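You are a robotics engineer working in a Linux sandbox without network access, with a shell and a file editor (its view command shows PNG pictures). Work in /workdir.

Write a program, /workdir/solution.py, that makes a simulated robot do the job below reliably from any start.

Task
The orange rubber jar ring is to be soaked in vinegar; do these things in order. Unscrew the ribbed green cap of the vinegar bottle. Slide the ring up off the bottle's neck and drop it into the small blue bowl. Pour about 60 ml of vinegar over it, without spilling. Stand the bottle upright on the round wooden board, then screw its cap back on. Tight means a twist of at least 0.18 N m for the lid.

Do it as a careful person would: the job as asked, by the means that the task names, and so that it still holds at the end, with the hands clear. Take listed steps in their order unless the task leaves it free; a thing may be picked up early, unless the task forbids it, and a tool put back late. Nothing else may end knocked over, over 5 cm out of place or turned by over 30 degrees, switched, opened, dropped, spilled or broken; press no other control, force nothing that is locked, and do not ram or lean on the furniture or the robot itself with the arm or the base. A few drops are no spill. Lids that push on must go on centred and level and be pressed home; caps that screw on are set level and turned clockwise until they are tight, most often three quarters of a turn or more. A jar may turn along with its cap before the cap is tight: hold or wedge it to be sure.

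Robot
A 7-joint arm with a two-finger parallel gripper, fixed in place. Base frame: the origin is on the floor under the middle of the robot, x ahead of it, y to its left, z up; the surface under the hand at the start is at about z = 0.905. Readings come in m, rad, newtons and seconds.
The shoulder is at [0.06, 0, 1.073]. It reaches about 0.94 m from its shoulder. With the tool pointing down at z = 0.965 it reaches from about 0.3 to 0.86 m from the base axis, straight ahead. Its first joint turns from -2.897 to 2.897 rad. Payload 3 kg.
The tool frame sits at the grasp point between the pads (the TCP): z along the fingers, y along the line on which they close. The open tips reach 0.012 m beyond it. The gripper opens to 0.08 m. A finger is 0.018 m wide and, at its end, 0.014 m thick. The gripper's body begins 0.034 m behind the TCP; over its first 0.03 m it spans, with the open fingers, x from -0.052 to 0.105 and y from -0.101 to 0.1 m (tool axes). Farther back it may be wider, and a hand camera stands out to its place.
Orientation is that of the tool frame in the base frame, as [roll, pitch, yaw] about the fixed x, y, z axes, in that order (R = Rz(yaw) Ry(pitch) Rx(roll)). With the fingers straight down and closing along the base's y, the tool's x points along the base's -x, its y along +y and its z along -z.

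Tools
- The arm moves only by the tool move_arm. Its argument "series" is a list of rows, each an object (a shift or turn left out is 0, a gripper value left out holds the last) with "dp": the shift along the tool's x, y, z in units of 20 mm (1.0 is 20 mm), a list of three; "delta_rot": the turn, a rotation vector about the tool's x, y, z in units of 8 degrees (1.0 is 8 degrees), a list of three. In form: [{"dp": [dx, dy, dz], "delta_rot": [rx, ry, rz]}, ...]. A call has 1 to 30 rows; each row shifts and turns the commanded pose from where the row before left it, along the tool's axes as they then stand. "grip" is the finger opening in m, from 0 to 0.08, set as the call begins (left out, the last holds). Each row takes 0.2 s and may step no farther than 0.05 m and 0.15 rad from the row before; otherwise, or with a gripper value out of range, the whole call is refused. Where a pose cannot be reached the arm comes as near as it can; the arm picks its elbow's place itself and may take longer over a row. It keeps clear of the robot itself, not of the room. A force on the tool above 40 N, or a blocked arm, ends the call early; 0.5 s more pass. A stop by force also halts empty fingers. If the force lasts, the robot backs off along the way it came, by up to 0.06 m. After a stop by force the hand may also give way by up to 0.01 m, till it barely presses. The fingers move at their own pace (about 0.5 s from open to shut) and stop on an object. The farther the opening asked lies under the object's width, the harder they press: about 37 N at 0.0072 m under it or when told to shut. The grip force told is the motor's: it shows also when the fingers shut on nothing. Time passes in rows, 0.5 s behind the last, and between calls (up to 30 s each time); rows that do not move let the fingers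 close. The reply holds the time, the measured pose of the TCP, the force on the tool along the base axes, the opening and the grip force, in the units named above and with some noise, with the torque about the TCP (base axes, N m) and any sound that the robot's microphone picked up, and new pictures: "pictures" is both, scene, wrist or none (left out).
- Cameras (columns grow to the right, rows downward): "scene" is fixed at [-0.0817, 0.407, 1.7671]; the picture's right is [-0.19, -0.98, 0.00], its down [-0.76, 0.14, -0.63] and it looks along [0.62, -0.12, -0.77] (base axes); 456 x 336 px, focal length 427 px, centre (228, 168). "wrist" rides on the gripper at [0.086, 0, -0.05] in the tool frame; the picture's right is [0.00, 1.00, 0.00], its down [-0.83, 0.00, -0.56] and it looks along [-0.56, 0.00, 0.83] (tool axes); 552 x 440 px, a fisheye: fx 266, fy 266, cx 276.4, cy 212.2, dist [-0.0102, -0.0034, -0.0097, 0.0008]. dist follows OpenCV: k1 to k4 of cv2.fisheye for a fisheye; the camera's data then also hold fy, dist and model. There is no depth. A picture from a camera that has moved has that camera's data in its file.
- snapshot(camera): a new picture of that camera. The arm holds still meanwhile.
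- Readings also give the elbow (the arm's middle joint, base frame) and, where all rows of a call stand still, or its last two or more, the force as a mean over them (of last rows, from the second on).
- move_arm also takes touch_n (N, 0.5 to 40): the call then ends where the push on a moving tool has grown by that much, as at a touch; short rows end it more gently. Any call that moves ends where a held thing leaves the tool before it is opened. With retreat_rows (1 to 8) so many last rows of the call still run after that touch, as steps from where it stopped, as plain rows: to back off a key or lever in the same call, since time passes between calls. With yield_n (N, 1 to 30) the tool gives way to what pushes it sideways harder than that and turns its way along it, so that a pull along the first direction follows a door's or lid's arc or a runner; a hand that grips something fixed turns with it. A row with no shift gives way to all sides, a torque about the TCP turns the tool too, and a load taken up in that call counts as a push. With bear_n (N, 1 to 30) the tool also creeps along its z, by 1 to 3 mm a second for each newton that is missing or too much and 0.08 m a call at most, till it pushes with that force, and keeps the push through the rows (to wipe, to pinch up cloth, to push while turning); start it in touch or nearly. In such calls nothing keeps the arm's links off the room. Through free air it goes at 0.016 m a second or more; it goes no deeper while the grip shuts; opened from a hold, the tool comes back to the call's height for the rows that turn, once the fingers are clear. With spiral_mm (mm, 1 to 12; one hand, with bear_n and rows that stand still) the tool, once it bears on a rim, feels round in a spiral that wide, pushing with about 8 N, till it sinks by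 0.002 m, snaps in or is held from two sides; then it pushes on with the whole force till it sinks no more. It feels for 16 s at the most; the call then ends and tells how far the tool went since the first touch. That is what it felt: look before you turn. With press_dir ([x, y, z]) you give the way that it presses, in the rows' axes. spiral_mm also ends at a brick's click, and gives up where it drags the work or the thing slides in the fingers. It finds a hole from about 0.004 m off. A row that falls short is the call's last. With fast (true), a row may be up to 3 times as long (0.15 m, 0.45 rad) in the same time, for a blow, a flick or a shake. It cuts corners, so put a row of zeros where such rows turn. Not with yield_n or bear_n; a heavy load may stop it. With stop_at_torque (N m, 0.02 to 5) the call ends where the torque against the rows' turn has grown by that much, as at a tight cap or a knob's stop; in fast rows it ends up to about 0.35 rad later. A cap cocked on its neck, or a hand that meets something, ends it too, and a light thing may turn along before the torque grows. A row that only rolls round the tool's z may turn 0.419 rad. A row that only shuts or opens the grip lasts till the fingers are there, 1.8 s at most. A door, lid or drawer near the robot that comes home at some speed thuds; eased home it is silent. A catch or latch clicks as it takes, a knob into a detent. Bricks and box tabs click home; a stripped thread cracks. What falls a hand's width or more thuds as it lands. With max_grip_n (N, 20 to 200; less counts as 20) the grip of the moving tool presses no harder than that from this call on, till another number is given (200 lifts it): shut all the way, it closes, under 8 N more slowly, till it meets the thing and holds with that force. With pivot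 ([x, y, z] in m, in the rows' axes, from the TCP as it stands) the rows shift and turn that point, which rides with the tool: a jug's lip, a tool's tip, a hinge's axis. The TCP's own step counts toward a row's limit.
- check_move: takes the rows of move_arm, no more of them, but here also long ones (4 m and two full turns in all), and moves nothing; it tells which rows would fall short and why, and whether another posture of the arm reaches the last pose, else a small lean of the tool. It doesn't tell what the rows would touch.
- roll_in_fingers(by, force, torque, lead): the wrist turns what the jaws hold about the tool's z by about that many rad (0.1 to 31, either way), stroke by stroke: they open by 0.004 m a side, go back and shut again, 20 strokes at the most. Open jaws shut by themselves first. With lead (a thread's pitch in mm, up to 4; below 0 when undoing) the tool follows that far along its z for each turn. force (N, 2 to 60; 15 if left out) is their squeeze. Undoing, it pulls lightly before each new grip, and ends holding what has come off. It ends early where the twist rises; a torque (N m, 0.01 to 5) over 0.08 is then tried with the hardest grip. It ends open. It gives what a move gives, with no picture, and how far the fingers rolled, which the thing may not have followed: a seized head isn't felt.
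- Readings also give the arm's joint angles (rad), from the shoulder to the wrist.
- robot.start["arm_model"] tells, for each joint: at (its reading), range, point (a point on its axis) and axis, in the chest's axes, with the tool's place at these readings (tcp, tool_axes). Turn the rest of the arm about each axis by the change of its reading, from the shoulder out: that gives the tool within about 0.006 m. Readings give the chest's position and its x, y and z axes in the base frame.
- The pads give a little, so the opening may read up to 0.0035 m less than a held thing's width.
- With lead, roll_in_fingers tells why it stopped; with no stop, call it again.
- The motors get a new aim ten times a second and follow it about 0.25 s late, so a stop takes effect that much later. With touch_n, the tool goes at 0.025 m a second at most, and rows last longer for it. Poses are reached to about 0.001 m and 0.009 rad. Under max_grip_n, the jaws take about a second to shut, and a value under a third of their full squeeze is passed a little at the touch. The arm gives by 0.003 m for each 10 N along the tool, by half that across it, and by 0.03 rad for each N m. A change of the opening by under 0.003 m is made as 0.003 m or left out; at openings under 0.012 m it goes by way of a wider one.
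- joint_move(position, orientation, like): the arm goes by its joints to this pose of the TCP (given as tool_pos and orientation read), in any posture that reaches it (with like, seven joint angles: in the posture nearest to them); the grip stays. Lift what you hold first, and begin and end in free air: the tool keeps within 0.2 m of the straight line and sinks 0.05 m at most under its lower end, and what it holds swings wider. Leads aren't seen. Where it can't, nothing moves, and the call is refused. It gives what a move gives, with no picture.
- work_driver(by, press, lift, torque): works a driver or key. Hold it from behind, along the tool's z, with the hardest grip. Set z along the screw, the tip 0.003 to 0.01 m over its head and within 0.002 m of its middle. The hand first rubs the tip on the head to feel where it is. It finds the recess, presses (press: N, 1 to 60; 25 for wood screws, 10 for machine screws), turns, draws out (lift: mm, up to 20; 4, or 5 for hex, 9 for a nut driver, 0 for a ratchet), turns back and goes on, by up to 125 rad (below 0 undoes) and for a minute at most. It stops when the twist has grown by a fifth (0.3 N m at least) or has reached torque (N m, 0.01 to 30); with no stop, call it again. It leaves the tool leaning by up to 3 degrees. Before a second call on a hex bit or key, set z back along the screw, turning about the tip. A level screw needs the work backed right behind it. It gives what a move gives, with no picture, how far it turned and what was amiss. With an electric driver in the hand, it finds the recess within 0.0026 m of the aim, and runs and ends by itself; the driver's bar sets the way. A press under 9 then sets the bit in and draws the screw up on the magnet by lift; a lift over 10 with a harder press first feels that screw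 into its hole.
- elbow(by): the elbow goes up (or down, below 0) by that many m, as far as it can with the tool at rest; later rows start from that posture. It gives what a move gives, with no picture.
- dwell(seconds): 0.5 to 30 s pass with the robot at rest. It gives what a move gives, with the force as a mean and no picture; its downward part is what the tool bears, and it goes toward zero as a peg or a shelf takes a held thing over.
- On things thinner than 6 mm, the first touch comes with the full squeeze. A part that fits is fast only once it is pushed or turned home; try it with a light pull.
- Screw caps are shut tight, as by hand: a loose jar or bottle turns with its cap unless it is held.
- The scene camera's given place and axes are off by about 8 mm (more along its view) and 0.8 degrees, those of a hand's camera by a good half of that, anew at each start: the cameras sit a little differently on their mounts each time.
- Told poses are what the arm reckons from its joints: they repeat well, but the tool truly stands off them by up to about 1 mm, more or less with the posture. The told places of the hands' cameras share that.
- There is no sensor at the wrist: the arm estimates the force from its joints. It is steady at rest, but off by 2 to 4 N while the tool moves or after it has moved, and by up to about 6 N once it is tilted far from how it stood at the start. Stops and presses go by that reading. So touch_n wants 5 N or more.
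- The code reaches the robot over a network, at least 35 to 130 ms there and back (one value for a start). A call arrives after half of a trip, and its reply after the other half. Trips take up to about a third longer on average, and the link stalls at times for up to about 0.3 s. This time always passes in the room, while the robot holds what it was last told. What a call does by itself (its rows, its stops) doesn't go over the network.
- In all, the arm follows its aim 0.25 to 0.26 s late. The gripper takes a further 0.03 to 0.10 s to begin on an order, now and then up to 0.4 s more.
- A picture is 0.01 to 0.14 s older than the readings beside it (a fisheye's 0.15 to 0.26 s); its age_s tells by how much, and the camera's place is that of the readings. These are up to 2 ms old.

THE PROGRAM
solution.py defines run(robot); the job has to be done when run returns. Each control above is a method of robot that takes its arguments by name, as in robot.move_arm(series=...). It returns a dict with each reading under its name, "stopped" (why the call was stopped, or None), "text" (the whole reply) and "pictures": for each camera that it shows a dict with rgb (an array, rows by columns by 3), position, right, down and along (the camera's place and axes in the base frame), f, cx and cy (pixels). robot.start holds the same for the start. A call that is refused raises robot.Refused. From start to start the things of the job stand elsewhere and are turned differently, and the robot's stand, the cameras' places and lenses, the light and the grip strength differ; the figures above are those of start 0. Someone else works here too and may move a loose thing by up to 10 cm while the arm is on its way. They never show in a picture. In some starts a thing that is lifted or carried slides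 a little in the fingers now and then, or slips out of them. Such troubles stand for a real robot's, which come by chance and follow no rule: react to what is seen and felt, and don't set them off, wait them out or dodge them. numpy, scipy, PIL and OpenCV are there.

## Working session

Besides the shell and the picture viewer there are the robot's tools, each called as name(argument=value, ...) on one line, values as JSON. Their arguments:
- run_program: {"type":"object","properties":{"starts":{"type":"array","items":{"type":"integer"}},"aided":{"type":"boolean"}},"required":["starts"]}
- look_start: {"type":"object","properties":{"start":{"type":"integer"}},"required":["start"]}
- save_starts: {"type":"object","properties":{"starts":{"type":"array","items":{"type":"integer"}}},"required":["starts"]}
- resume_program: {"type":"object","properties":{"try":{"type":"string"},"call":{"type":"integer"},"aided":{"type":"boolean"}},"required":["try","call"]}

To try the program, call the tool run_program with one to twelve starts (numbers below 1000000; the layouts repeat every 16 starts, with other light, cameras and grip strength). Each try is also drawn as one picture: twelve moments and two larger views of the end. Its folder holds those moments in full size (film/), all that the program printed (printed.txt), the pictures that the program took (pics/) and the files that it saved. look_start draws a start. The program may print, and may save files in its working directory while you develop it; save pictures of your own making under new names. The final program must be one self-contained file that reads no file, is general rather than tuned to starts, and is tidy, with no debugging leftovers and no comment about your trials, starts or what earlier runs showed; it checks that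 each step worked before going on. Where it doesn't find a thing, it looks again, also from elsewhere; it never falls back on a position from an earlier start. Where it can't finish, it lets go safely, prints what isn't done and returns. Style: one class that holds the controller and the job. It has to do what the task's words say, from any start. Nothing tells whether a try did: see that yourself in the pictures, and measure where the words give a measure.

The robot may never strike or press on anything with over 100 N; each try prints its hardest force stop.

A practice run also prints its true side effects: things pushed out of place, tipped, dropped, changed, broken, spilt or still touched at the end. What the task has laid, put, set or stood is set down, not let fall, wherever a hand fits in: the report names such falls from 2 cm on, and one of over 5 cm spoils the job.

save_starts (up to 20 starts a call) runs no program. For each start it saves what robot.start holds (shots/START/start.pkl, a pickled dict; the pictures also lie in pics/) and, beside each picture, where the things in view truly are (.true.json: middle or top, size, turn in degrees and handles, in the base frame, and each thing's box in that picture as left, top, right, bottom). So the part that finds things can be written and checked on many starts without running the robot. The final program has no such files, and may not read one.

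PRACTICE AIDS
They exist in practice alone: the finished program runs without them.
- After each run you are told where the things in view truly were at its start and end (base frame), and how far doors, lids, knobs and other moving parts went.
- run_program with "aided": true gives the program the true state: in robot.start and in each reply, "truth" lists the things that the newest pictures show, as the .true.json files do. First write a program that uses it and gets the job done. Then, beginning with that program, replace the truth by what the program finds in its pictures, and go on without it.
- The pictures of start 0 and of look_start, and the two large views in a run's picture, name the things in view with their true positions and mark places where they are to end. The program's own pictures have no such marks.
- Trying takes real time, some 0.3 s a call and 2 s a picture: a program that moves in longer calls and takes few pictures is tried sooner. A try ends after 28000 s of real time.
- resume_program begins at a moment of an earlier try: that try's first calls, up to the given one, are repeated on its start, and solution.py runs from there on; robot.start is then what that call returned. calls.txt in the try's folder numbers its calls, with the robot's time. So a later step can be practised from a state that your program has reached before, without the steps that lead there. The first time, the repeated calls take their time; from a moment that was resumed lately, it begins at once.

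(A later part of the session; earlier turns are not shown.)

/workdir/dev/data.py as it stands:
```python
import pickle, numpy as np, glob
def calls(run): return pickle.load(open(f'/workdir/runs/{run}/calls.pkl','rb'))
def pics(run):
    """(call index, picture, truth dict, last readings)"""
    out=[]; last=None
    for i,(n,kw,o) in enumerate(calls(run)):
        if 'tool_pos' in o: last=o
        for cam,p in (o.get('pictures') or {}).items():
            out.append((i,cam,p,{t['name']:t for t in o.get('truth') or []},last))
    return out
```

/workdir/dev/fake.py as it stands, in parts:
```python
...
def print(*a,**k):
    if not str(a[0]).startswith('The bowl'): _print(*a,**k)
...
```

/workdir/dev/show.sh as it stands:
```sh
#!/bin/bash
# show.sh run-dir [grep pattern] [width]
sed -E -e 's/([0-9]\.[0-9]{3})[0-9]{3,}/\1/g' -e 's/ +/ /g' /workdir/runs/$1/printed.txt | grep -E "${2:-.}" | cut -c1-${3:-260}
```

```bash
cd /workdir; for s in 51 58; do echo == $s; dev/show.sh 026_start$s . 250 | grep -v '^$' | grep -v 'spot\|File\|~~~' | head -75; done
```

```text
== 51
[0] 0.0s >> survey [ 1.06 -0.31 0.07 1.73 0.02 1.72 1.13] | p [0.2389 0.4003 1.3301] F [0.0, 0.0, 0.0] w 0.08 0.0 con[0.547, 0.622, 1.021] y172 t0 lid[0.547, 0.622, 1.132] y172 t0 rub[0.547, 0.622, 1.077] y172 t0
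[18] 30.6s >> unscrew [ 0.57 -0.03 0.02 1.64 0.49 1.72 -1.92] | p [0.4236 0.372 1.2656] F [-0.7, 1.5, -0.5] w 0.08 0.1 con[0.547, 0.622, 1.021] y172 t0 lid[0.547, 0.622, 1.132] y172 t0 rub[0.547, 0.622, 1.077] y172 t0
[18] 30.6s >> take_cap [ 0.57 -0.03 0.02 1.64 0.49 1.72 -1.92] bottle | p [0.4236 0.372 1.2656] F [-0.7, 1.5, -0.5] w 0.08 0.1 con[0.547, 0.622, 1.021] y172 t0 lid[0.547, 0.622, 1.132] y172 t0 rub[0.547, 0.622, 1.077] y172 t0
 lean [ 38. 0. 100.]
 sight bottle [0.3 0.3]
 sight bottle [-0.3 -0.3]
 sight bottle [-0.4 0.1]
 aimed bottle [-0.1 0.3]
[39] 64.6s twist 33.333 rise -0.2 0.252 [-1.9915 0.6344] | p [0.5449 0.6229 1.1417] F [-1.5, -2.9, 30.0] w 0.0306 31.2 con[0.545, 0.623, 1.021] y-172 t0 lid[0.545, 0.623, 1.133] y-154 t0 rub[0.545, 0.623, 1.078] y-172 t0
[41] 67.3s twist 66.667 rise 0.1 -0.002 [-1.4915 0.7344] | p [0.5454 0.623 1.142 ] F [-4.1, -0.9, 36.0] w 0.0306 30.6 con[0.546, 0.623, 1.022] y-172 t0 lid[0.546, 0.623, 1.133] y-121 t0 rub[0.546, 0.623, 1.078] y-172 t0
[42] 69.2s twist 100.0 rise 0.4 0.046 [ 0.9085 -0.2656] | p [0.5478 0.622 1.1423] F [-4.0, 1.4, 35.1] w 0.0306 30.8 con[0.547, 0.622, 1.022] y-172 t1 lid[0.548, 0.622, 1.134] y-88 t1 rub[0.547, 0.622, 1.078] y-172 t1
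 sight bottle [0.2 0.1]
 sight bottle [-0.3 -0.5]
 sight bottle [-0.6 -0.2]
 aimed bottle [-0.2 0.1]
[59] 88.5s twist 133.333 rise 0.7 0.065 [-0.1908 0.0933] | p [0.5446 0.6222 1.1428] F [4.7, 1.0, 33.3] w 0.0306 30.8 con[0.545, 0.622, 1.022] y-171 t0 lid[0.545, 0.622, 1.134] y-56 t0 rub[0.545, 0.622, 1.078] y-171 t0
[60] 90.3s twist 166.667 rise 0.8 0.007 [-0.4908 0.4933] | p [0.5443 0.6226 1.1429] F [2.3, 0.4, 32.7] w 0.0306 31.3 con[0.545, 0.622, 1.022] y-171 t0 lid[0.545, 0.622, 1.134] y-22 t0 rub[0.545, 0.622, 1.078] y-171 t0
[61] 92.2s twist 200.0 rise 1.1 -0.114 [-0.0908 -0.0067] | p [0.5447 0.6221 1.1432] F [0.7, 4.5, 34.8] w 0.0306 30.5 con[0.545, 0.622, 1.022] y-171 t0 lid[0.545, 0.622, 1.134] y10 t0 rub[0.545, 0.622, 1.078] y-171 t0
 sight bottle [ 0.3 -0.4]
 sight bottle [-0.7 -0.8]
 sight bottle [-1.1 -0.2]
 aimed bottle [-0.2 0.1]
[77] 110.6s twist 33.333 rise 0.5 0.138 [-0.1921 0.3683] | p [0.5446 0.6225 1.1457] F [0.8, 0.1, 11.3] w 0.0306 30.7 con[0.545, 0.622, 1.022] y-171 t0 lid[0.545, 0.622, 1.135] y45 t0 rub[0.545, 0.622, 1.078] y-171 t0
[78] 112.5s twist 66.667 rise 0.9 0.247 [-0.9921 0.0683] | p [0.5438 0.6222 1.1461] F [0.2, -1.3, 11.8] w 0.0306 30.6 con[0.545, 0.622, 1.022] y-171 t0 lid[0.544, 0.622, 1.135] y78 t1 rub[0.544, 0.622, 1.078] y-171 t0
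[79] 114.3s twist 100.0 rise 1.1 0.147 [-0.2921 0.2683] | p [0.5445 0.6224 1.1463] F [-0.1, 1.5, 13.0] w 0.0306 30.9 con[0.545, 0.622, 1.022] y-170 t0 lid[0.545, 0.622, 1.136] y111 t0 rub[0.545, 0.622, 1.078] y-170 t0
 sight bottle [-0.1 -1. ]
 sight bottle [-1. -1.1]
 sight bottle [-1.6 -0.5]
 aimed bottle [-0.6 -0.3]
[94] 131.5s twist 133.333 rise 1.1 0.215 [-0.4466 0.1518] | p [0.544 0.6219 1.1444] F [-1.0, -0.2, 7.0] w 0.0306 31.1 con[0.545, 0.622, 1.021] y-170 t0 lid[0.545, 0.622, 1.136] y146 t0 rub[0.545, 0.622, 1.078] y-170 t0
[96] 134.1s twist 166.667 rise 1.2 -0.107 [0.0534 0.3518] | p [0.5445 0.6221 1.1445] F [-0.9, -0.2, 10.5] w 0.0306 31.3 con[0.545, 0.622, 1.022] y-170 t0 lid[0.545, 0.622, 1.136] y180 t0 rub[0.545, 0.622, 1.078] y-170 t0
[97] 135.9s twist 200.0 rise 1.2 -0.184 [ 0.5534 -0.0482] | p [0.545 0.6217 1.1445] F [-0.4, 3.0, 13.2] w 0.0306 31.3 con[0.545, 0.622, 1.022] y-170 t0 lid[0.545, 0.622, 1.135] y-147 t0 rub[0.545, 0.622, 1.078] y-170 t0
 sight bottle [ 0.4 -1.1]
 sight bottle [-0.7 -1.1]
 sight bottle [-1.3 -0.5]
 aimed bottle [-0.2 -0.2]
[113] 154.4s twist 233.333 rise 1.3 0.065 [-0.6261 0.2049] | p [0.5442 0.622 1.1445] F [-0.5, 1.2, 9.2] w 0.0306 30.8 con[0.545, 0.622, 1.022] y-170 t0 lid[0.545, 0.622, 1.136] y-115 t1 rub[0.545, 0.622, 1.078] y-170 t0
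[114] 156.2s twist 266.667 rise 1.3 0.132 [0.0739 0.6049] | p [0.5449 0.6224 1.1445] F [-0.7, 1.6, 9.7] w 0.0306 31.0 con[0.545, 0.622, 1.022] y-170 t0 lid[0.545, 0.622, 1.136] y-82 t0 rub[0.545, 0.622, 1.078] y-170 t0
[118] 160.5s lift test 0.497 0.032 | p [0.5563 0.6137 1.1748] F [0.3, -1.1, -0.1] w 0.0306 31.0 con[0.545, 0.622, 1.021] y-170 t0 lid[0.557, 0.614, 1.166] y-82 t0 rub[0.545, 0.622, 1.078] y-170 t0
[119] 161.6s >> put_down [-0.08 0.57 1.22 1.58 -0.79 0.74 -2.75] | p [0.5316 0.5825 1.2043] F [2.5, 0.1, -0.6] w 0.0306 30.7 con[0.545, 0.622, 1.021] y-170 t0 lid[0.532, 0.583, 1.195] y-82 t0 rub[0.545, 0.622, 1.078] y-170 t0
 [122] move_arm stopped in row 3: the held thing left the tool; the commanded pose is now the measured one
[122] 167.2s !!RAISED put_down RuntimeError('the arm was stopped: stopped in row 3: the held thing left the tool; the commanded pose is now the measured one') | p [0.5392 0.3117 0.9446] F [-1.9, 0.5, 3.3] w 0.0 23.5 con[0.545, 0.622, 1.021] y-170 t0 
Trouble: the arm was stopped: stopped in row 3: the held thing left the tool; the commanded pose is now the measured one.
[122] 167.2s >> recover [ 0.34 0.28 0.41 2.11 -0.97 1. -0.97] | p [0.5392 0.3117 0.9446] F [-1.9, 0.5, 3.3] w 0.0 23.5 con[0.545, 0.622, 1.021] y-170 t0 lid[0.501, 0.348, 0.914] y-80 t180 rub[0.545, 0.622, 1.078] y-170 t0
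Traceback (most recent call last):
KeyError: 'cap'
cpu 9
== 58
[0] 0.0s >> survey [ 1.28 -0.27 0.12 1.74 0.03 1.68 1.41] | p [0.1207 0.4519 1.3157] F [0.0, 0.0, 0.0] w 0.08 0.1 con[0.584, 0.641, 1.021] y-169 t0 rub[0.584, 0.641, 1.077] y-169 t0
[18] 29.7s >> unscrew [ 0.61 -0.03 0.02 1.63 0.49 1.72 -1.92] | p [0.4087 0.3853 1.265 ] F [0.0, 0.7, 0.5] w 0.08 0.1 con[0.584, 0.641, 1.021] y-169 t0 lid[0.584, 0.641, 1.132] y-169 t0 rub[0.584, 0.641, 1.077] y-169 t0
[18] 29.7s >> take_cap [ 0.61 -0.03 0.02 1.63 0.49 1.72 -1.92] bottle | p [0.4087 0.3853 1.265 ] F [0.0, 0.7, 0.5] w 0.08 0.1 con[0.584, 0.641, 1.021] y-169 t0 lid[0.584, 0.641, 1.132] y-169 t0 rub[0.584, 0.641, 1.077] y-169 t0
 lean [45. 0. 80.]
 sight bottle [ 0.3 -2.3]
 sight bottle [-0.3 -2. ]
 sight bottle [-1. -1.6]
 aimed bottle [ 0.3 -1. ]
[38] 60.6s twist 26.667 rise 0.0 0.474 [-1.5922 0.0686] | p [0.5827 0.6401 1.143 ] F [-4.7, -0.7, 31.7] w 0.0306 43.3 con[0.582, 0.64, 1.021] y-152 t0 lid[0.582, 0.64, 1.133] y-143 t0 rub[0.582, 0.64, 1.078] y-152 t0
[39] 62.2s twist 53.333 rise 0.4 0.388 [-1.5922 0.1686] | p [0.5827 0.6402 1.1434] F [-4.6, 0.9, 31.8] w 0.0306 43.1 con[0.583, 0.64, 1.022] y-151 t0 lid[0.583, 0.64, 1.133] y-117 t0 rub[0.583, 0.64, 1.078] y-151 t0
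[40] 63.7s twist 80.0 rise 0.8 0.711 [-1.0922 -0.4314] | p [0.5832 0.6396 1.1438] F [-7.5, 2.2, 34.7] w 0.0306 42.7 con[0.583, 0.64, 1.022] y-151 t0 lid[0.583, 0.639, 1.133] y-90 t0 rub[0.583, 0.64, 1.078] y-151 t0
 sight bottle [ 0. -1.9]
 sight bottle [-0.6 -2.1]
 sight bottle [-1.6 -1.6]
 aimed bottle [-0.3 -1.2]
[60] 83.0s twist 106.667 rise 1.1 0.196 [-0.6707 -0.0076] | p [0.582 0.6388 1.144 ] F [-2.8, 0.9, 35.0] w 0.0306 42.2 con[0.583, 0.639, 1.021] y-151 t0 lid[0.583, 0.639, 1.133] y-63 t0 rub[0.583, 0.639, 1.078] y-151 t0
[61] 84.5s twist 133.333 rise 1.2 0.497 [-0.2707 -0.1076] | p [0.5824 0.6387 1.1441] F [-5.1, 2.7, 34.4] w 0.0306 42.9 con[0.583, 0.639, 1.021] y-151 t0 lid[0.583, 0.639, 1.134] y-36 t0 rub[0.583, 0.639, 1.078] y-151 t0
[67] 89.8s twist 26.667 rise 0.3 0.787 [ 0.7293 -0.6076] | p [0.5834 0.6382 1.1447] F [-5.3, 1.9, 14.5] w 0.0306 43.2 con[0.584, 0.639, 1.021] y-149 t0 lid[0.584, 0.639, 1.134] y-10 t0 rub[0.584, 0.639, 1.078] y-149 t0
 sight bottle [ 0.3 -1.9]
 sight bottle [-0.7 -2. ]
 sight bottle [-1.4 -1.7]
 aimed bottle [-0.2 -1.1]
[82] 105.2s twist 53.333 rise 0.6 -0.035 [-0.4641 0.0135] | p [0.5833 0.6379 1.1458] F [-1.0, 4.7, 10.1] w 0.0306 43.4 con[0.583, 0.638, 1.022] y-149 t0 lid[0.583, 0.638, 1.134] y16 t0 rub[0.583, 0.638, 1.078] y-149 t0
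[83] 106.8s twist 80.0 rise 0.8 0.107 [-0.3641 0.1135] | p [0.5834 0.638 1.146 ] F [-2.0, 1.8, 14.0] w 0.0306 43.1 con[0.583, 0.638, 1.022] y-148 t0 lid[0.583, 0.638, 1.135] y43 t0 rub[0.583, 0.638, 1.078] y-148 t0
[84] 108.3s twist 106.667 rise 1.2 0.275 [ 0.0359 -0.1865] | p [0.5838 0.6377 1.1464] F [-3.0, 1.9, 11.4] w 0.0306 43.1 con[0.584, 0.638, 1.022] y-148 t0 lid[0.584, 0.638, 1.135] y70 t0 rub[0.584, 0.638, 1.078] y-148 t0
 sight bottle [ 1.1 -1.4]
 sight bottle [-0.2 -1.6]
 sight bottle [-1. -1.]
 aimed bottle [ 0.6 -0.4]
[99] 123.9s twist 133.333 rise 1.5 -0.109 [-0.2174 -0.1112] | p [0.5834 0.6375 1.1454] F [-1.9, 2.8, 9.9] w 0.0306 42.9 con[0.583, 0.638, 1.022] y-148 t0 lid[0.583, 0.637, 1.135] y96 t0 rub[0.583, 0.637, 1.078] y-148 t0
[100] 125.5s twist 160.0 rise 1.9 0.03 [-0.2174 0.4888] | p [0.5834 0.6381 1.1458] F [-3.1, 1.7, 11.9] w 0.0306 43.1 con[0.583, 0.638, 1.022] y-148 t0 lid[0.583, 0.638, 1.136] y123 t1 rub[0.583, 0.638, 1.078] y-148 t0
[101] 127.1s twist 186.667 rise 1.9 0.066 [-0.3174 -0.1112] | p [0.5833 0.6375 1.1458] F [-1.3, 1.6, 16.1] w 0.0306 43.0 con[0.583, 0.638, 1.022] y-148 t0 lid[0.583, 0.637, 1.136] y149 t0 rub[0.583, 0.638, 1.078] y-148 t0
 sight bottle [ 0.8 -1.7]
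 sight bottle [-0.4 -1.8]
 sight bottle [-1.7 -1.1]
 aimed bottle [ 0.3 -0.4]
[116] 144.1s twist 213.333 rise 1.9 0.089 [-0.8668 0.1176] | p [0.5824 0.6377 1.1455] F [-1.6, 3.0, 8.1] w 0.0306 42.4 con[0.583, 0.638, 1.021] y-148 t0 lid[0.583, 0.638, 1.136] y178 t1 rub[0.583, 0.638, 1.078] y-148 t0
[118] 146.6s twist 240.0 rise -0.7 0.275 [0.2332 0.0176] | p [0.5835 0.6376 1.1429] F [-3.2, 1.7, 6.1] w 0.0306 43.9 con[0.584, 0.638, 1.022] y-148 t0 lid[0.584, 0.638, 1.136] y-153 t0 rub[0.584, 0.638, 1.078] y-148 t0
[121] 149.7s twist 266.667 rise -0.6 0.496 [0.7332 0.0176] | p [0.584 0.6376 1.143 ] F [-3.9, 0.7, 10.3] w 0.0306 42.8 con[0.584, 0.638, 1.022] y-148 t0 lid[0.584, 0.638, 1.136] y-127 t0 rub[0.584, 0.638, 1.078] y-148 t0
[125] 153.7s lift test 0.414 0.049 | p [0.598 0.6345 1.1729] F [-2.5, 1.2, 1.1] w 0.0306 42.5 con[0.583, 0.638, 1.021] y-148 t0 lid[0.598, 0.635, 1.166] y-127 t0 rub[0.583, 0.638, 1.078] y-148 t0
[126] 154.7s >> put_down [-0.08 0.96 1.41 1.37 -0.78 0.79 -3.37] | p [0.5728 0.6041 1.2019] F [-2.3, 1.3, 1.1] w 0.0306 42.7 con[0.583, 0.638, 1.021] y-148 t0 lid[0.573, 0.605, 1.195] y-127 t0 rub[0.583, 0.638, 1.078] y-148 t0
[131] 165.6s put down [-0.0001 0.0007 -0.003 ] | p [0.4509 0.3287 0.9214] F [-1.5, 3.4, 2.2] w 0.0306 43.0 con[0.583, 0.638, 1.021] y-148 t0 lid[0.451, 0.328, 0.914] y109 t0 rub[0.583, 0.638, 1.078] y-148 t0
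[137] 171.6s >> fetch_ring [ 0.76 0.12 0.25 2.22 -0.86 1.2 -0.85] | p [0.4239 0.3556 0.9828] F [-2.4, 4.9, 2.0] w 0.0796 0.1 con[0.583, 0.638, 1.021] y-148 t0 lid[0.452, 0.328, 0.914] y109 t0 rub[0.583, 0.638, 1.078] y-148 t0
 [153] move_arm stopped in row 4: the held thing left the tool; the commanded pose is now the measured one
[157] 196.3s ring up [2.2, 1.9, 2.0] | p [0.5784 0.6353 1.1955] F [-1.7, 3.6, 2.1] w 0.038 2.0 con[0.583, 0.638, 1.021] y-148 t0 lid[0.452, 0.328, 0.914] y109 t0 rub[0.584, 0.636, 1.192] y-147 t2
[157] 196.3s >> drop_ring [ 0.87 0.53 0.19 1.44 -1.97 0.95 -1.09] | p [0.5784 0.6353 1.1955] F [-1.7, 3.6, 2.1] w 0.038 2.0 con[0.583, 0.638, 1.021] y-148 t0 lid[0.452, 0.328, 0.914] y109 t0 rub[0.584, 0.636, 1.192] y-147 t2
[163] 204.8s >> ring_in_bowl [ 1.12 0.04 0.3 1.97 -0.82 1.35 -1.18] | p [0.2723 0.5188 1.1277] F [-2.8, 4.3, 1.9] w 0.08 0.1 con[0.583, 0.638, 1.021] y-148 t0 lid[0.452, 0.328, 0.914] y109 t0 rub[0.302, 0.511, 0.913] y-169 t0
[165] 206.7s >> pour [ 1.12 0.04 0.3 1.97 -0.82 1.35 -1.18] | p [0.2713 0.5194 1.1277] F [-2.6, 4.5, 3.5] w 0.08 0.0 con[0.583, 0.638, 1.021] y-148 t0 lid[0.452, 0.328, 0.914] y109 t0 rub[0.302, 0.511, 0.913] y-169 t0
[165] 206.7s >> take_bottle [ 1.12 0.04 0.3 1.97 -0.82 1.35 -1.18] | p [0.2713 0.5194 1.1277] F [-2.6, 4.5, 3.5] w 0.08 0.0 con[0.583, 0.638, 1.021] y-148 t0 lid[0.452, 0.328, 0.914] y109 t0 rub[0.302, 0.511, 0.913] y-169 t0
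 [181] move_arm stopped in row 5: the held thing left the tool; the commanded pose is now the measured one
[181] 232.7s !!RAISED take_bottle RuntimeError('the arm was stopped: stopped in row 5: the held thing left the tool; the commanded pose is now the measured one') | p [0.5841 0.6321 1.1054] F [0.5, -1.2, -0.4] w 0.0271 43.1 con[0.585, 0.634, 1.022] y-
Trouble: the arm was stopped: stopped in row 5: the held thing left the tool; the commanded pose is now the measured one.
[181] 232.7s >> recover [0.73 0.62 0.03 1.48 2. 0.94 0.9 ] | p [0.5841 0.6321 1.1054] F [0.5, -1.2, -0.4] w 0.0271 43.1 con[0.585, 0.634, 1.022] y-142 t1 lid[0.452, 0.328, 0.914] y109 t0 rub[0.302, 0.511, 0.913] y-169 t0
[188] 239.5s >> pour [0.66 0.44 0.02 1.64 1.94 0.99 0.95] | p [0.5845 0.5772 1.155 ] F [0.6, -0.8, 1.1] w 0.08 0.1 con[0.587, 0.634, 1.021] y-142 t0 lid[0.452, 0.328, 0.914] y109 t0 rub[0.302, 0.511, 0.913] y-169 t0
[188] 239.5s >> take_bottle [0.66 0.44 0.02 1.64 1.94 0.99 0.95] | p [0.5845 0.5772 1.155 ] F [0.6, -0.8, 1.1] w 0.08 0.1 con[0.587, 0.634, 1.021] y-142 t0 lid[0.452, 0.328, 0.914] y109 t0 rub[0.302, 0.511, 0.913] y-169 t0
[188] 239.5s !!RAISED take_bottle KeyError(None) | p [0.5845 0.5772 1.155 ] F [0.6, -0.8, 1.1] w 0.08 0.1 con[0.587, 0.634, 1.021] y-142 t0 lid[0.452, 0.328, 0.914] y109 t0 rub[0.302, 0.511, 0.913] y-169 t0
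Traceback (most recent call last):
KeyError: None
cpu 10
```

```bash
cd /workdir; for s in 54; do echo == $s; dev/show.sh 026_start$s . 230 | grep -v '^$' | grep -v 'sight\|twist\|File\|~~~' | sed -n 8,62p; done; for s in 50 55; do echo == $s; dev/show.sh 026_start$s 'aimed|touched|measured|holds|Trouble|stopped|MOVED|tight|stood|put down|ring up|lean|SCENE' 200; done
```

```text
== 54
[18] 28.1s >> unscrew [ 0.51 -0.02 0.02 1.63 0.49 1.72 -1.91] | p [0.4474 0.3475 1.2653] F [-1.2, 0.2, 1.6] w 0.08 0.1 con[0.491, 0.613, 1.021] y8 t0 lid[0.491, 0.613, 1.132] y8 t0 rub[0.491, 0.613, 1.077] y8 t0
[18] 28.1s >> take_cap [ 0.51 -0.02 0.02 1.63 0.49 1.72 -1.91] bottle | p [0.4474 0.3475 1.2653] F [-1.2, 0.2, 1.6] w 0.08 0.1 con[0.491, 0.613, 1.021] y8 t0 lid[0.491, 0.613, 1.132] y8 t0 rub[0.491, 0.613, 1.077] y8 t0
 lean [ 18. 180. 130.]
 [21] spot bottle w n1 reach 0.015 score 1.43 err [-0.5 -1.3] [0.4905 0.6117 0.906 ]
 [23] spot bottle w n1 reach 0.015 score 1.43 err [-0.6 -0.4] [0.4904 0.6126 0.906 ]
 [25] spot bottle w n1 reach 0.015 score 1.56 err [ 0.1 -0.1] [0.4911 0.6129 0.906 ]
 aimed bottle [ 0. -0.5]
 aimed bottle [-0.7 -0.2]
 aimed bottle [ 0.1 -0.1]
 aimed bottle [-1. -0.1]
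[112] 142.3s lift test 0.749 -0.006 | p [0.4782 0.6225 1.1719] F [-1.3, -1.4, 1.4] w 0.0304 42.1 con[0.49, 0.614, 1.021] y20 t0 lid[0.479, 0.624, 1.165] y103 t0 rub[0.49, 0.614, 1.078] y20 t0
[113] 143.4s >> put_down [ 0.88 0.29 0.12 1.44 -0.06 1.09 0.06] | p [0.4552 0.5893 1.2018] F [-2.1, -0.2, -0.4] w 0.0304 42.2 con[0.49, 0.614, 1.021] y20 t0 lid[0.455, 0.59, 1.195] y103 t0 rub[0.49, 0.614, 1.078] y20 t0
[117] 151.7s put down [-0.0001 -0.0001 -0.0018] | p [0.2839 0.5999 0.9209] F [-1.8, -0.3, 2.4] w 0.0304 41.6 con[0.49, 0.614, 1.021] y20 t0 lid[0.283, 0.601, 0.914] y168 t0 rub[0.49, 0.614, 1.078] y20 t0
 [123] spot cap w n1 reach 0.015 score 1.60 err [-3.1 3.4] [0.2809 0.6044 0.906 ]
[123] 157.2s >> fetch_ring [ 0.2 0.45 1.01 2.03 -0.19 0.68 -0.83] | p [0.2923 0.5848 0.986 ] F [-1.7, -0.2, -1.3] w 0.08 0.0 con[0.49, 0.614, 1.021] y20 t0 lid[0.284, 0.601, 0.914] y168 t0 rub[0.49, 0.614, 1.078] y20 t0
 [127] spot bottle w n1 reach 0.015 score 0.95 err [-1.5 -0.7] [0.4885 0.6133 0.906 ]
 [127] spot bottle w n1 reach 0.130 score 0.95 err [-1.5 -0.7] [0.4885 0.6133 0.906 ]
[127] 165.2s >> search [ 1.11 0.3 0.11 1.72 -1.8 1.19 -1.08] bottle | p [0.4601 0.6109 1.216 ] F [-2.0, -1.5, 1.4] w 0.08 0.1 con[0.49, 0.614, 1.021] y20 t0 lid[0.284, 0.601, 0.914] y168 t0 rub[0.49, 0.614, 1.078] y20 t0
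 [134] spot bottle w n1 reach 0.450 score 0.73 err [-38.8 11.4] [0.4512 0.6254 0.906 ]
 [134] spot bottle w n1 reach 0.450 score 0.64 err [-98.4 -1.6] [0.3916 0.6124 0.906 ]
 [134] spot bottle w n1 reach 0.450 score 0.49 err [ 0.1 -0. ] [0.4901 0.614 0.906 ]
 [134] spot bottle SCENE n1 reach 0.450 score 0.72 err [ 60.5 183.1] [0.5505 0.7971 0.906 ]
 [141] spot bottle w n1 reach 0.450 score 0.69 err [ 30.1 -186.6] [0.5201 0.4274 0.906 ]
 [141] spot bottle w n1 reach 0.450 score 0.61 err [ -13.9 -173.5] [0.4761 0.4405 0.906 ]
 [141] spot bottle w n1 reach 0.450 score 0.47 err [ -17.8 -272. ] [0.4722 0.342 0.906 ]
 [141] spot bottle SCENE n1 reach 0.450 score 0.68 err [ 60.6 183.3] [0.5506 0.7973 0.906 ]
 [148] spot bottle w n1 reach 0.450 score 0.50 err [-383. -402.7] [0.107 0.2113 0.906 ]
 [148] spot bottle w n1 reach 0.450 score 0.64 err [-202.4 38.6] [0.2876 0.6526 0.906 ]
 [148] spot bottle w n1 reach 0.450 score 0.78 err [-244.3 83.7] [0.2457 0.6977 0.906 ]
 [148] spot bottle SCENE n1 reach 0.450 score 0.71 err [ 60.7 183.3] [0.5507 0.7973 0.906 ]
[148] 204.8s !!RAISED search RuntimeError('the bottle is not to be seen') | p [0.1179 0.5167 1.2661] F [-1.5, -3.2, 0.8] w 0.08 0.0 con[0.49, 0.614, 1.021] y20 t0 lid[0.284, 0.601, 0.914] y168 t0 rub[0.49, 0.614, 1.078] y20 t0
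Trouble: the bottle is not to be seen.
[148] 204.8s >> recover [ 1.21 -0.11 0.23 1.69 0.02 1.56 1.55] | p [0.1179 0.5167 1.2661] F [-1.5, -3.2, 0.8] w 0.08 0.0 con[0.49, 0.614, 1.021] y20 t0 lid[0.284, 0.601, 0.914] y168 t0 rub[0.49, 0.614, 1.078] y20 t0
[154] 210.3s >> fetch_ring [ 1.2 -0.05 0.25 1.45 0.01 1.74 1.56] | p [0.1176 0.5164 1.331 ] F [-2.6, 0.2, 0.0] w 0.08 0.1 con[0.49, 0.614, 1.021] y20 t0 rub[0.49, 0.614, 1.078] y20 t0
 [157] spot bottle w n1 reach 0.015 score 0.95 err [ 0.6 -0.8] [0.4906 0.6132 0.906 ]
 [157] spot bottle w n1 reach 0.130 score 0.95 err [ 0.6 -0.8] [0.4906 0.6132 0.906 ]
[157] 215.4s >> search [ 0.75 0.3 -0.04 1.72 1.79 1.17 1.08] bottle | p [0.4975 0.5841 1.2159] F [-0.9, -0.9, 0.8] w 0.08 0.1 con[0.49, 0.614, 1.021] y20 t0 lid[0.284, 0.601, 0.914] y168 t0 rub[0.49, 0.614, 1.078] y20 t0
 [164] spot bottle w n1 reach 0.450 score 0.75 err [-38.8 11.3] [0.4512 0.6253 0.906 ]
 [164] spot bottle w n1 reach 0.450 score 0.65 err [-99. -2.6] [0.391 0.6114 0.906 ]
 [164] spot bottle w n1 reach 0.450 score 0.48 err [-100.7 -63.5] [0.3893 0.5505 0.906 ]
 [164] spot bottle SCENE n1 reach 0.450 score 0.70 err [ 60.6 183.5] [0.5506 0.7975 0.906 ]
 [171] spot bottle w n1 reach 0.450 score 0.66 err [ 31. -186.6] [0.521 0.4274 0.906 ]
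 [171] spot bottle w n1 reach 0.450 score 0.62 err [ -13.9 -173.8] [0.4761 0.4402 0.906 ]
 [171] spot bottle w n1 reach 0.450 score 0.48 err [ -17.3 -272.6] [0.4727 0.3414 0.906 ]
 [171] spot bottle SCENE n1 reach 0.450 score 0.71 err [ 60.5 183.3] [0.5505 0.7973 0.906 ]
 [178] spot bottle w n1 reach 0.450 score 0.46 err [-382.7 -402.5] [0.1073 0.2115 0.906 ]
 [178] spot bottle w n1 reach 0.450 score 0.59 err [-202.7 38.5] [0.2873 0.6525 0.906 ]
 [178] spot bottle w n1 reach 0.450 score 0.76 err [-244.7 83.6] [0.2453 0.6976 0.906 ]
 [178] spot bottle SCENE n1 reach 0.450 score 0.70 err [ 60.6 183.3] [0.5506 0.7973 0.906 ]
[178] 256.2s !!RAISED search RuntimeError('the bottle is not to be seen') | p [0.1178 0.5168 1.2665] F [-2.9, 0.9, -0.6] w 0.08 0.0 con[0.49, 0.614, 1.021] y20 t0 lid[0.284, 0.601, 0.914] y168 t0 rub[0.49, 0.614, 1.078] y20 t0
Trouble: the bottle is not to be seen.
[178] 256.2s >> recover [ 1.18 -0.11 0.26 1.7 0.02 1.56 1.55] | p [0.1178 0.5168 1.2665] F [-2.9, 0.9, -0.6] w 0.08 0.0 con[0.49, 0.614, 1.021] y20 t0 lid[0.284, 0.601, 0.914] y168 t0 rub[0.49, 0.614, 1.078] y20 t0
[184] 261.7s >> fetch_ring [ 1.17 -0.05 0.28 1.45 0.01 1.74 1.56] | p [0.1174 0.5169 1.331 ] F [-3.6, -1.0, -1.6] w 0.08 0.1 con[0.49, 0.614, 1.021] y20 t0 rub[0.49, 0.614, 1.078] y20 t0
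 [187] spot bottle w n1 reach 0.015 score 0.98 err [ 0.4 -0.9] [0.4904 0.6131 0.906 ]
 [187] spot bottle w n1 reach 0.130 score 0.98 err [ 0.4 -0.9] [0.4904 0.6131 0.906 ]
== 50
 [0] spot bottle SCENE n1 reach 0.600 score 1.43 err [ 0.2 -5.1] [0.4932 0.3119 0.905 ]
 [0] spot bowl SCENE n1 reach 0.600 score 1.79 err [ 3.2 -0.8] [0.3602 0.4212 0.905 ]
 [0] spot board SCENE n1 reach 0.600 score 2.45 err [ 8.2 -4.1] [0.7292 0.3519 0.905 ]
 lean [ 0. 0. 200.]
 aimed bottle [0.4 0.1]
 aimed bottle [-0.1 -0.2]
 aimed bottle [ 0.8 -0.1]
 [87] move_arm stopped in row 1: the force on the tool passed its limit at 40 N (the readings are from after the stop); the commanded pose is now the measured one
[87] 128.0s !!RAISED put_down RuntimeError('the arm was stopped: stopped in row 1: the force on the tool passed its limit at 40 N (the readings are from after the stop); the commanded pose is now the 
Trouble: the arm was stopped: stopped in row 1: the force on the tool passed its limit at 40 N (the readings are from after the stop); the commanded pose is now the measured one.
[92] 133.8s put down [0.0004 0. 0.0009] | p [0.5594 0.145 0.9202] F [-0.3, -0.5, 2.5] w 0.0307 36.7 con[0.494, 0.319, 1.021] y-173 t0 lid[0.56, 0.145, 0.914] y-127 t0 rub[0.494, 0.319, 1.078] y-173 t0
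 [115] move_arm stopped in row 4: the held thing left the tool; the commanded pose is now the measured one
[119] 166.8s ring up [2.2, 2.2, 2.1] | p [0.4953 0.3151 1.1932] F [-1.1, 1.3, -2.4] w 0.0377 2.1 con[0.494, 0.319, 1.021] y-173 t0 lid[0.56, 0.146, 0.914] y-127 t0 rub[0.494, 0.318, 1.191] y-175 t1
Trouble: it found no way there; nothing moved.
[149] 211.6s measured 69.0 tint 0.0 0.0 edge None | p [0.5232 0.3782 1.1042] F [-1.6, 0.5, -9.3] w 0.0655 36.8 con[0.522, 0.38, 1.105] y172 t30 lid[0.56, 0.146, 0.914] y-127 t0 rub[0.357, 0.427, 0.916
 [151] spot bowl SCENE n1 reach 0.130 score 1.64 err [ 4.1 -0.1] [0.3611 0.4219 0.9048]
[157] 229.2s measured 72.525 tint 0.002 0.067 edge None | p [0.5258 0.3753 1.105 ] F [-1.7, 2.1, -9.3] w 0.0655 37.2 con[0.524, 0.378, 1.106] y172 t30 lid[0.56, 0.146, 0.914] y-127 t0 rub[0.357, 0.427
 [159] spot bowl SCENE n1 reach 0.130 score 1.63 err [ 4.2 -0. ] [0.3612 0.422 0.9048]
[165] 247.6s measured 76.02 tint 0.0 0.009 edge None | p [0.5255 0.3751 1.1048] F [-2.3, 1.5, -8.6] w 0.0655 37.4 con[0.524, 0.377, 1.106] y172 t30 lid[0.56, 0.146, 0.914] y-127 t0 rub[0.357, 0.427, 0
 [167] spot bowl SCENE n1 reach 0.130 score 1.64 err [ 4.2 -0.2] [0.3612 0.4218 0.9048]
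[173] 266.1s measured 78.885 tint 0.001 0.041 edge None | p [0.5249 0.3751 1.1053] F [-2.2, 1.6, -8.6] w 0.0655 37.4 con[0.524, 0.378, 1.104] y174 t30 lid[0.56, 0.146, 0.914] y-127 t0 rub[0.357, 0.427
 [175] spot bowl SCENE n1 reach 0.130 score 1.60 err [ 4.2 -0.2] [0.3612 0.4218 0.9048]
[181] 284.2s measured 81.291 tint 0.012 0.506 edge None | p [0.5235 0.3772 1.1046] F [-0.8, 1.5, -9.0] w 0.0655 36.6 con[0.523, 0.38, 1.103] y174 t30 lid[0.56, 0.146, 0.914] y-127 t0 rub[0.357, 0.427,
 [183] spot bowl SCENE n1 reach 0.130 score 1.62 err [ 4.1 -0.2] [0.3611 0.4218 0.9048]
[189] 302.7s measured 83.296 tint 0.115 6.569 edge None | p [0.525 0.3761 1.1044] F [-2.5, 1.2, -9.5] w 0.0655 36.9 con[0.524, 0.379, 1.103] y173 t30 lid[0.56, 0.146, 0.914] y-127 t0 rub[0.357, 0.427,
 [191] spot bowl SCENE n1 reach 0.130 score 1.62 err [ 4.2 -0.2] [0.3612 0.4218 0.9048]
[197] 321.4s measured 85.187 tint 0.363 42.524 edge 26.941 | p [0.5245 0.3755 1.1049] F [-1.9, 1.1, -8.3] w 0.0655 36.7 con[0.524, 0.378, 1.104] y173 t30 lid[0.56, 0.146, 0.914] y-127 t0 rub[0.36, 0.4
 [199] spot bowl SCENE n1 reach 0.130 score 1.64 err [ 4. -0.3] [0.361 0.4217 0.9048]
[205] 340.3s measured 86.62 tint 0.532 82.553 edge 87.415 | p [0.5253 0.3754 1.1046] F [-0.9, 0.4, -7.8] w 0.0655 36.3 con[0.525, 0.378, 1.103] y173 t30 lid[0.56, 0.146, 0.914] y-127 t0
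The bowl holds about 87 ml.
 [211] spot board SCENE n1 reach 0.130 score 1.72 err [ 7.8 -2.8] [0.7288 0.3532 0.9048]
[212] 350.8s stood [0.0001 0. 0.0035] | p [0.7215 0.3515 1.0373] F [-3.2, 1.7, -4.1] w 0.0655 36.7 con[0.721, 0.354, 1.036] y151 t0 lid[0.56, 0.146, 0.914] y-127 t0
 lean [ 18. 180. 100.]
 aimed cap [0.1 0.3]
 aimed bottle [ 0.5 -0.5]
[243] 391.6s touched 0 [-0.0148 -0.1623 3.3414] | p [0.7215 0.3533 1.1568] F [-0.8, -1.9, 2.1] w 0.0307 36.7 con[0.721, 0.353, 1.035] y151 t0 lid[0.721, 0.354, 1.149] y-10 t0
 aimed bottle [0. 0.7]
 aimed bottle [-0.1 0. ]
 aimed bottle [ 0.5 -0.4]
[318] 475.4s tight True -1.1 -3.8 | p [0.7043 0.3627 1.2173] F [-0.1, -1.2, 1.5] w 0.0801 0.0 con[0.72, 0.357, 1.035] y26 t0 lid[0.72, 0.357, 1.146] y-46 t0
== 55
 [0] spot bottle SCENE n1 reach 0.600 score 1.01 err [-7. -9.8] [0.615 0.0592 0.905 ]
 [0] spot bowl SCENE n1 reach 0.600 score 1.80 err [ 2. -6.4] [0.701 0.2146 0.905 ]
 [0] spot board SCENE n1 reach 0.600 score 1.11 err [-586.8 341.9] [0.1462 0.0479 0.905 ]
 lean [ 0. 0. 200.]
 aimed bottle [-0.2 0.2]
 aimed bottle [0. 0.2]
[73] 105.2s put down [ 0.0003 -0.0001 0.0003] | p [ 0.5603 -0.1111 0.9207] F [0.7, 2.6, 4.6] w 0.0306 44.2 con[0.622, 0.069, 1.021] y137 t0 lid[0.56, -0.11, 0.914] y138 t0 rub[0.622, 0.069, 1.078] y13
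 [96] move_arm stopped in row 4: the held thing left the tool; the commanded pose is now the measured one
[100] 138.2s ring up [2.1, 2.7, 2.7] | p [0.6203 0.0726 1.1946] F [5.5, -2.1, 1.5] w 0.0381 2.7 con[0.622, 0.069, 1.021] y136 t0 lid[0.56, -0.111, 0.914] y138 t0 rub[0.621, 0.069, 1.192] y135 t0
[126] 174.6s measured 69.0 tint 0.0 0.0 edge None | p [0.5489 0.1368 1.1054] F [3.5, -3.0, -7.2] w 0.0647 43.8 con[0.553, 0.135, 1.106] y140 t30 lid[0.56, -0.111, 0.914] y138 t0 rub[0.699, 0.222, 0.91
 [128] spot bowl SCENE n1 reach 0.130 score 1.64 err [ 2.2 -5.1] [0.7012 0.2159 0.9059]
[134] 192.0s measured 72.296 tint -0.004 0.0 edge None | p [0.5469 0.1366 1.1051] F [3.9, -0.3, -6.6] w 0.0647 44.5 con[0.551, 0.135, 1.106] y141 t30 lid[0.56, -0.111, 0.914] y138 t0 rub[0.699, 0.222,
 [136] spot bowl SCENE n1 reach 0.130 score 1.64 err [ 2.2 -5.4] [0.7012 0.2156 0.9059]
[142] 209.9s measured 75.733 tint 0.015 0.641 edge None | p [0.5463 0.1375 1.1054] F [4.1, -3.0, -4.5] w 0.0647 44.2 con[0.551, 0.136, 1.106] y141 t30 lid[0.56, -0.111, 0.914] y138 t0 rub[0.699, 0.222
 [144] spot bowl SCENE n1 reach 0.130 score 1.63 err [ 2.2 -4.7] [0.7012 0.2163 0.9059]
[150] 227.8s measured 78.484 tint 0.218 14.82 edge None | p [0.5472 0.1364 1.1064] F [3.3, -1.2, -6.5] w 0.0647 43.9 con[0.551, 0.135, 1.107] y141 t30 lid[0.56, -0.111, 0.914] y138 t0 rub[0.699, 0.222
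 [152] spot bowl SCENE n1 reach 0.130 score 1.64 err [ 2.2 -4.7] [0.7012 0.2163 0.9059]
[160] 251.2s measured 80.088 tint 0.349 39.282 edge None | p [0.547 0.1365 1.106 ] F [2.3, -0.6, -7.3] w 0.0647 43.7 con[0.551, 0.135, 1.107] y141 t30 lid[0.56, -0.111, 0.914] y138 t0
 [162] spot bowl SCENE n1 reach 0.130 score 1.62 err [ 2.2 -5.2] [0.7012 0.2158 0.9059]
[168] 269.4s measured 80.489 tint 0.355 40.822 edge 26.282 | p [0.5483 0.1368 1.106 ] F [2.7, -0.2, -4.5] w 0.0647 44.3 con[0.553, 0.136, 1.107] y141 t30 lid[0.56, -0.111, 0.914] y138 t0
 [170] spot bowl SCENE n1 reach 0.130 score 1.61 err [ 2.1 -5.2] [0.7011 0.2158 0.9059]
[176] 287.3s measured 81.807 tint 0.521 79.638 edge 67.64 | p [0.548 0.137 1.1062] F [3.0, -1.8, -5.5] w 0.0647 44.6 con[0.552, 0.136, 1.107] y141 t30 lid[0.56, -0.111, 0.914] y138 t0
The bowl holds about 68 ml.
 [182] spot board SCENE n1 reach 0.130 score 0.64 err [-130.9 79.9] [ 0.6021 -0.2141 0.9059]
[183] 299.4s stood [ 0.0004 -0.0002 -0.0002] | p [ 0.7298 -0.2901 1.0347] F [4.8, -2.3, -2.6] w 0.0647 44.2 con[0.731, -0.294, 1.036] y85 t0 lid[0.56, -0.111, 0.914] y138 t0
 lean [ 18. 180. 130.]
 aimed cap [0.4 0.2]
 aimed bottle [-0.1 1. ]
[212] 341.1s touched 0 [-0.2283 -0.338 3.3884] | p [ 0.7307 -0.2943 1.158 ] F [1.7, -0.5, 3.1] w 0.0305 43.7 con[0.731, -0.294, 1.035] y85 t0 lid[0.731, -0.294, 1.149] y92 t0
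 aimed bottle [-0.1 0.2]
 aimed bottle [0.2 0.1]
 aimed bottle [-0.1 -0.3]
[294] 431.4s tight True -0.8 -2.4 | p [ 0.7121 -0.2935 1.2194] F [3.0, 0.0, 2.3] w 0.0798 0.2 con[0.729, -0.292, 1.035] y-66 t0 lid[0.729, -0.292, 1.146] y30 t0
```

```bash
cd /workdir; python3 - <<'E'
import sys; sys.path.insert(0,'dev')
from data import *
for run,a,b in(('026_start51',118,124),('026_start58',178,183)):
    C=calls(run)
    for i in range(a,b):
        n,kw,o=C[i]; T={t['name']:t for t in o.get('truth') or []}
        print(i,n,len(kw.get('series',[])),o['clock'],o['tool_pos'],o['grip_width'],o['grasp_force'],[l for l in o['text'].split('\n') if 'sound' in l or 'heard' in l],[(k[:4],T[k]['centre'],T[k]['tilt']) for k in('lid','condiment bottle') if k in T])
print(C[181][2]['text'][:1500])
E
```

```text
118 move_arm 2 160.5 [0.5563, 0.6137, 1.1748] 0.0306 31.0 [] [('lid', [0.557, 0.614, 1.166], 0), ('cond', [0.545, 0.622, 1.021], 0)]
119 move_arm 2 161.6 [0.5316, 0.5825, 1.2043] 0.0306 30.7 [] [('lid', [0.532, 0.583, 1.195], 0), ('cond', [0.545, 0.622, 1.021], 0)]
120 joint_move 0 163.5 [0.5077, 0.4605, 1.146] 0.0306 31.3 [] [('lid', [0.506, 0.46, 1.137], 12), ('cond', [0.545, 0.622, 1.021], 0)]
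121 joint_move 0 165.7 [0.5392, 0.3117, 0.9942] 0.0306 30.6 [] [('lid', [0.54, 0.311, 0.985], 0), ('cond', [0.545, 0.622, 1.021], 0)]
122 move_arm 3 167.2 [0.5392, 0.3117, 0.9446] 0.0 23.5 [] [('lid', [0.501, 0.348, 0.914], 180), ('cond', [0.545, 0.622, 1.021], 0)]
123 dwell 0 168.3 [0.5393, 0.3116, 0.9445] 0.0 23.6 [] [('lid', [0.501, 0.348, 0.914], 180), ('cond', [0.545, 0.622, 1.021], 0)]
178 move_arm 1 228.6 [0.585, 0.6319, 1.0218] 0.08 0.0 [] [('lid', [0.452, 0.328, 0.914], 0), ('cond', [0.583, 0.638, 1.021], 0)]
179 move_arm 1 229.3 [0.5834, 0.6322, 1.0221] 0.08 0.1 [] [('lid', [0.452, 0.328, 0.914], 0), ('cond', [0.583, 0.638, 1.021], 0)]
180 move_arm 1 230.8 [0.5834, 0.6322, 1.0221] 0.0655 43.1 [] [('lid', [0.452, 0.328, 0.914], 0), ('cond', [0.583, 0.638, 1.021], 0)]
181 move_arm 5 232.7 [0.5841, 0.6321, 1.1054] 0.0271 43.1 [] [('lid', [0.452, 0.328, 0.914], 0), ('cond', [0.585, 0.634, 1.022], 1)]
182 dwell 0 233.7 [0.5842, 0.6322, 1.1054] 0.0271 43.0 [] [('lid', [0.452, 0.328, 0.914], 0), ('cond', [0.585, 0.634, 1.022], 1)]
clock: 232.7
tool_pos: [0.5841, 0.6321, 1.1054]
orientation: [-3.084, -1.571, 1.516]
ft_force: [0.5, -1.2, -0.4]
torque: [0.09, 0.19, -0.21]
grip_width: 0.0271
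grasp_force: 43.1
joint angles: [0.73, 0.618, 0.028, 1.482, 1.995, 0.937, 0.895]
elbow: [0.245, 0.1679, 1.2831]
joints allow a turn about the tool's z of: [1.222, -4.538]
chest position: [0.0, -0.0001, 1.073]
chest axes: [[1.0, 0.0, 0.0], [0.0, 1.0, 0.0], [0.0, 0.0, 1.0]]
stopped in row 5: the held thing left the tool; the commanded pose is now the measured one
```

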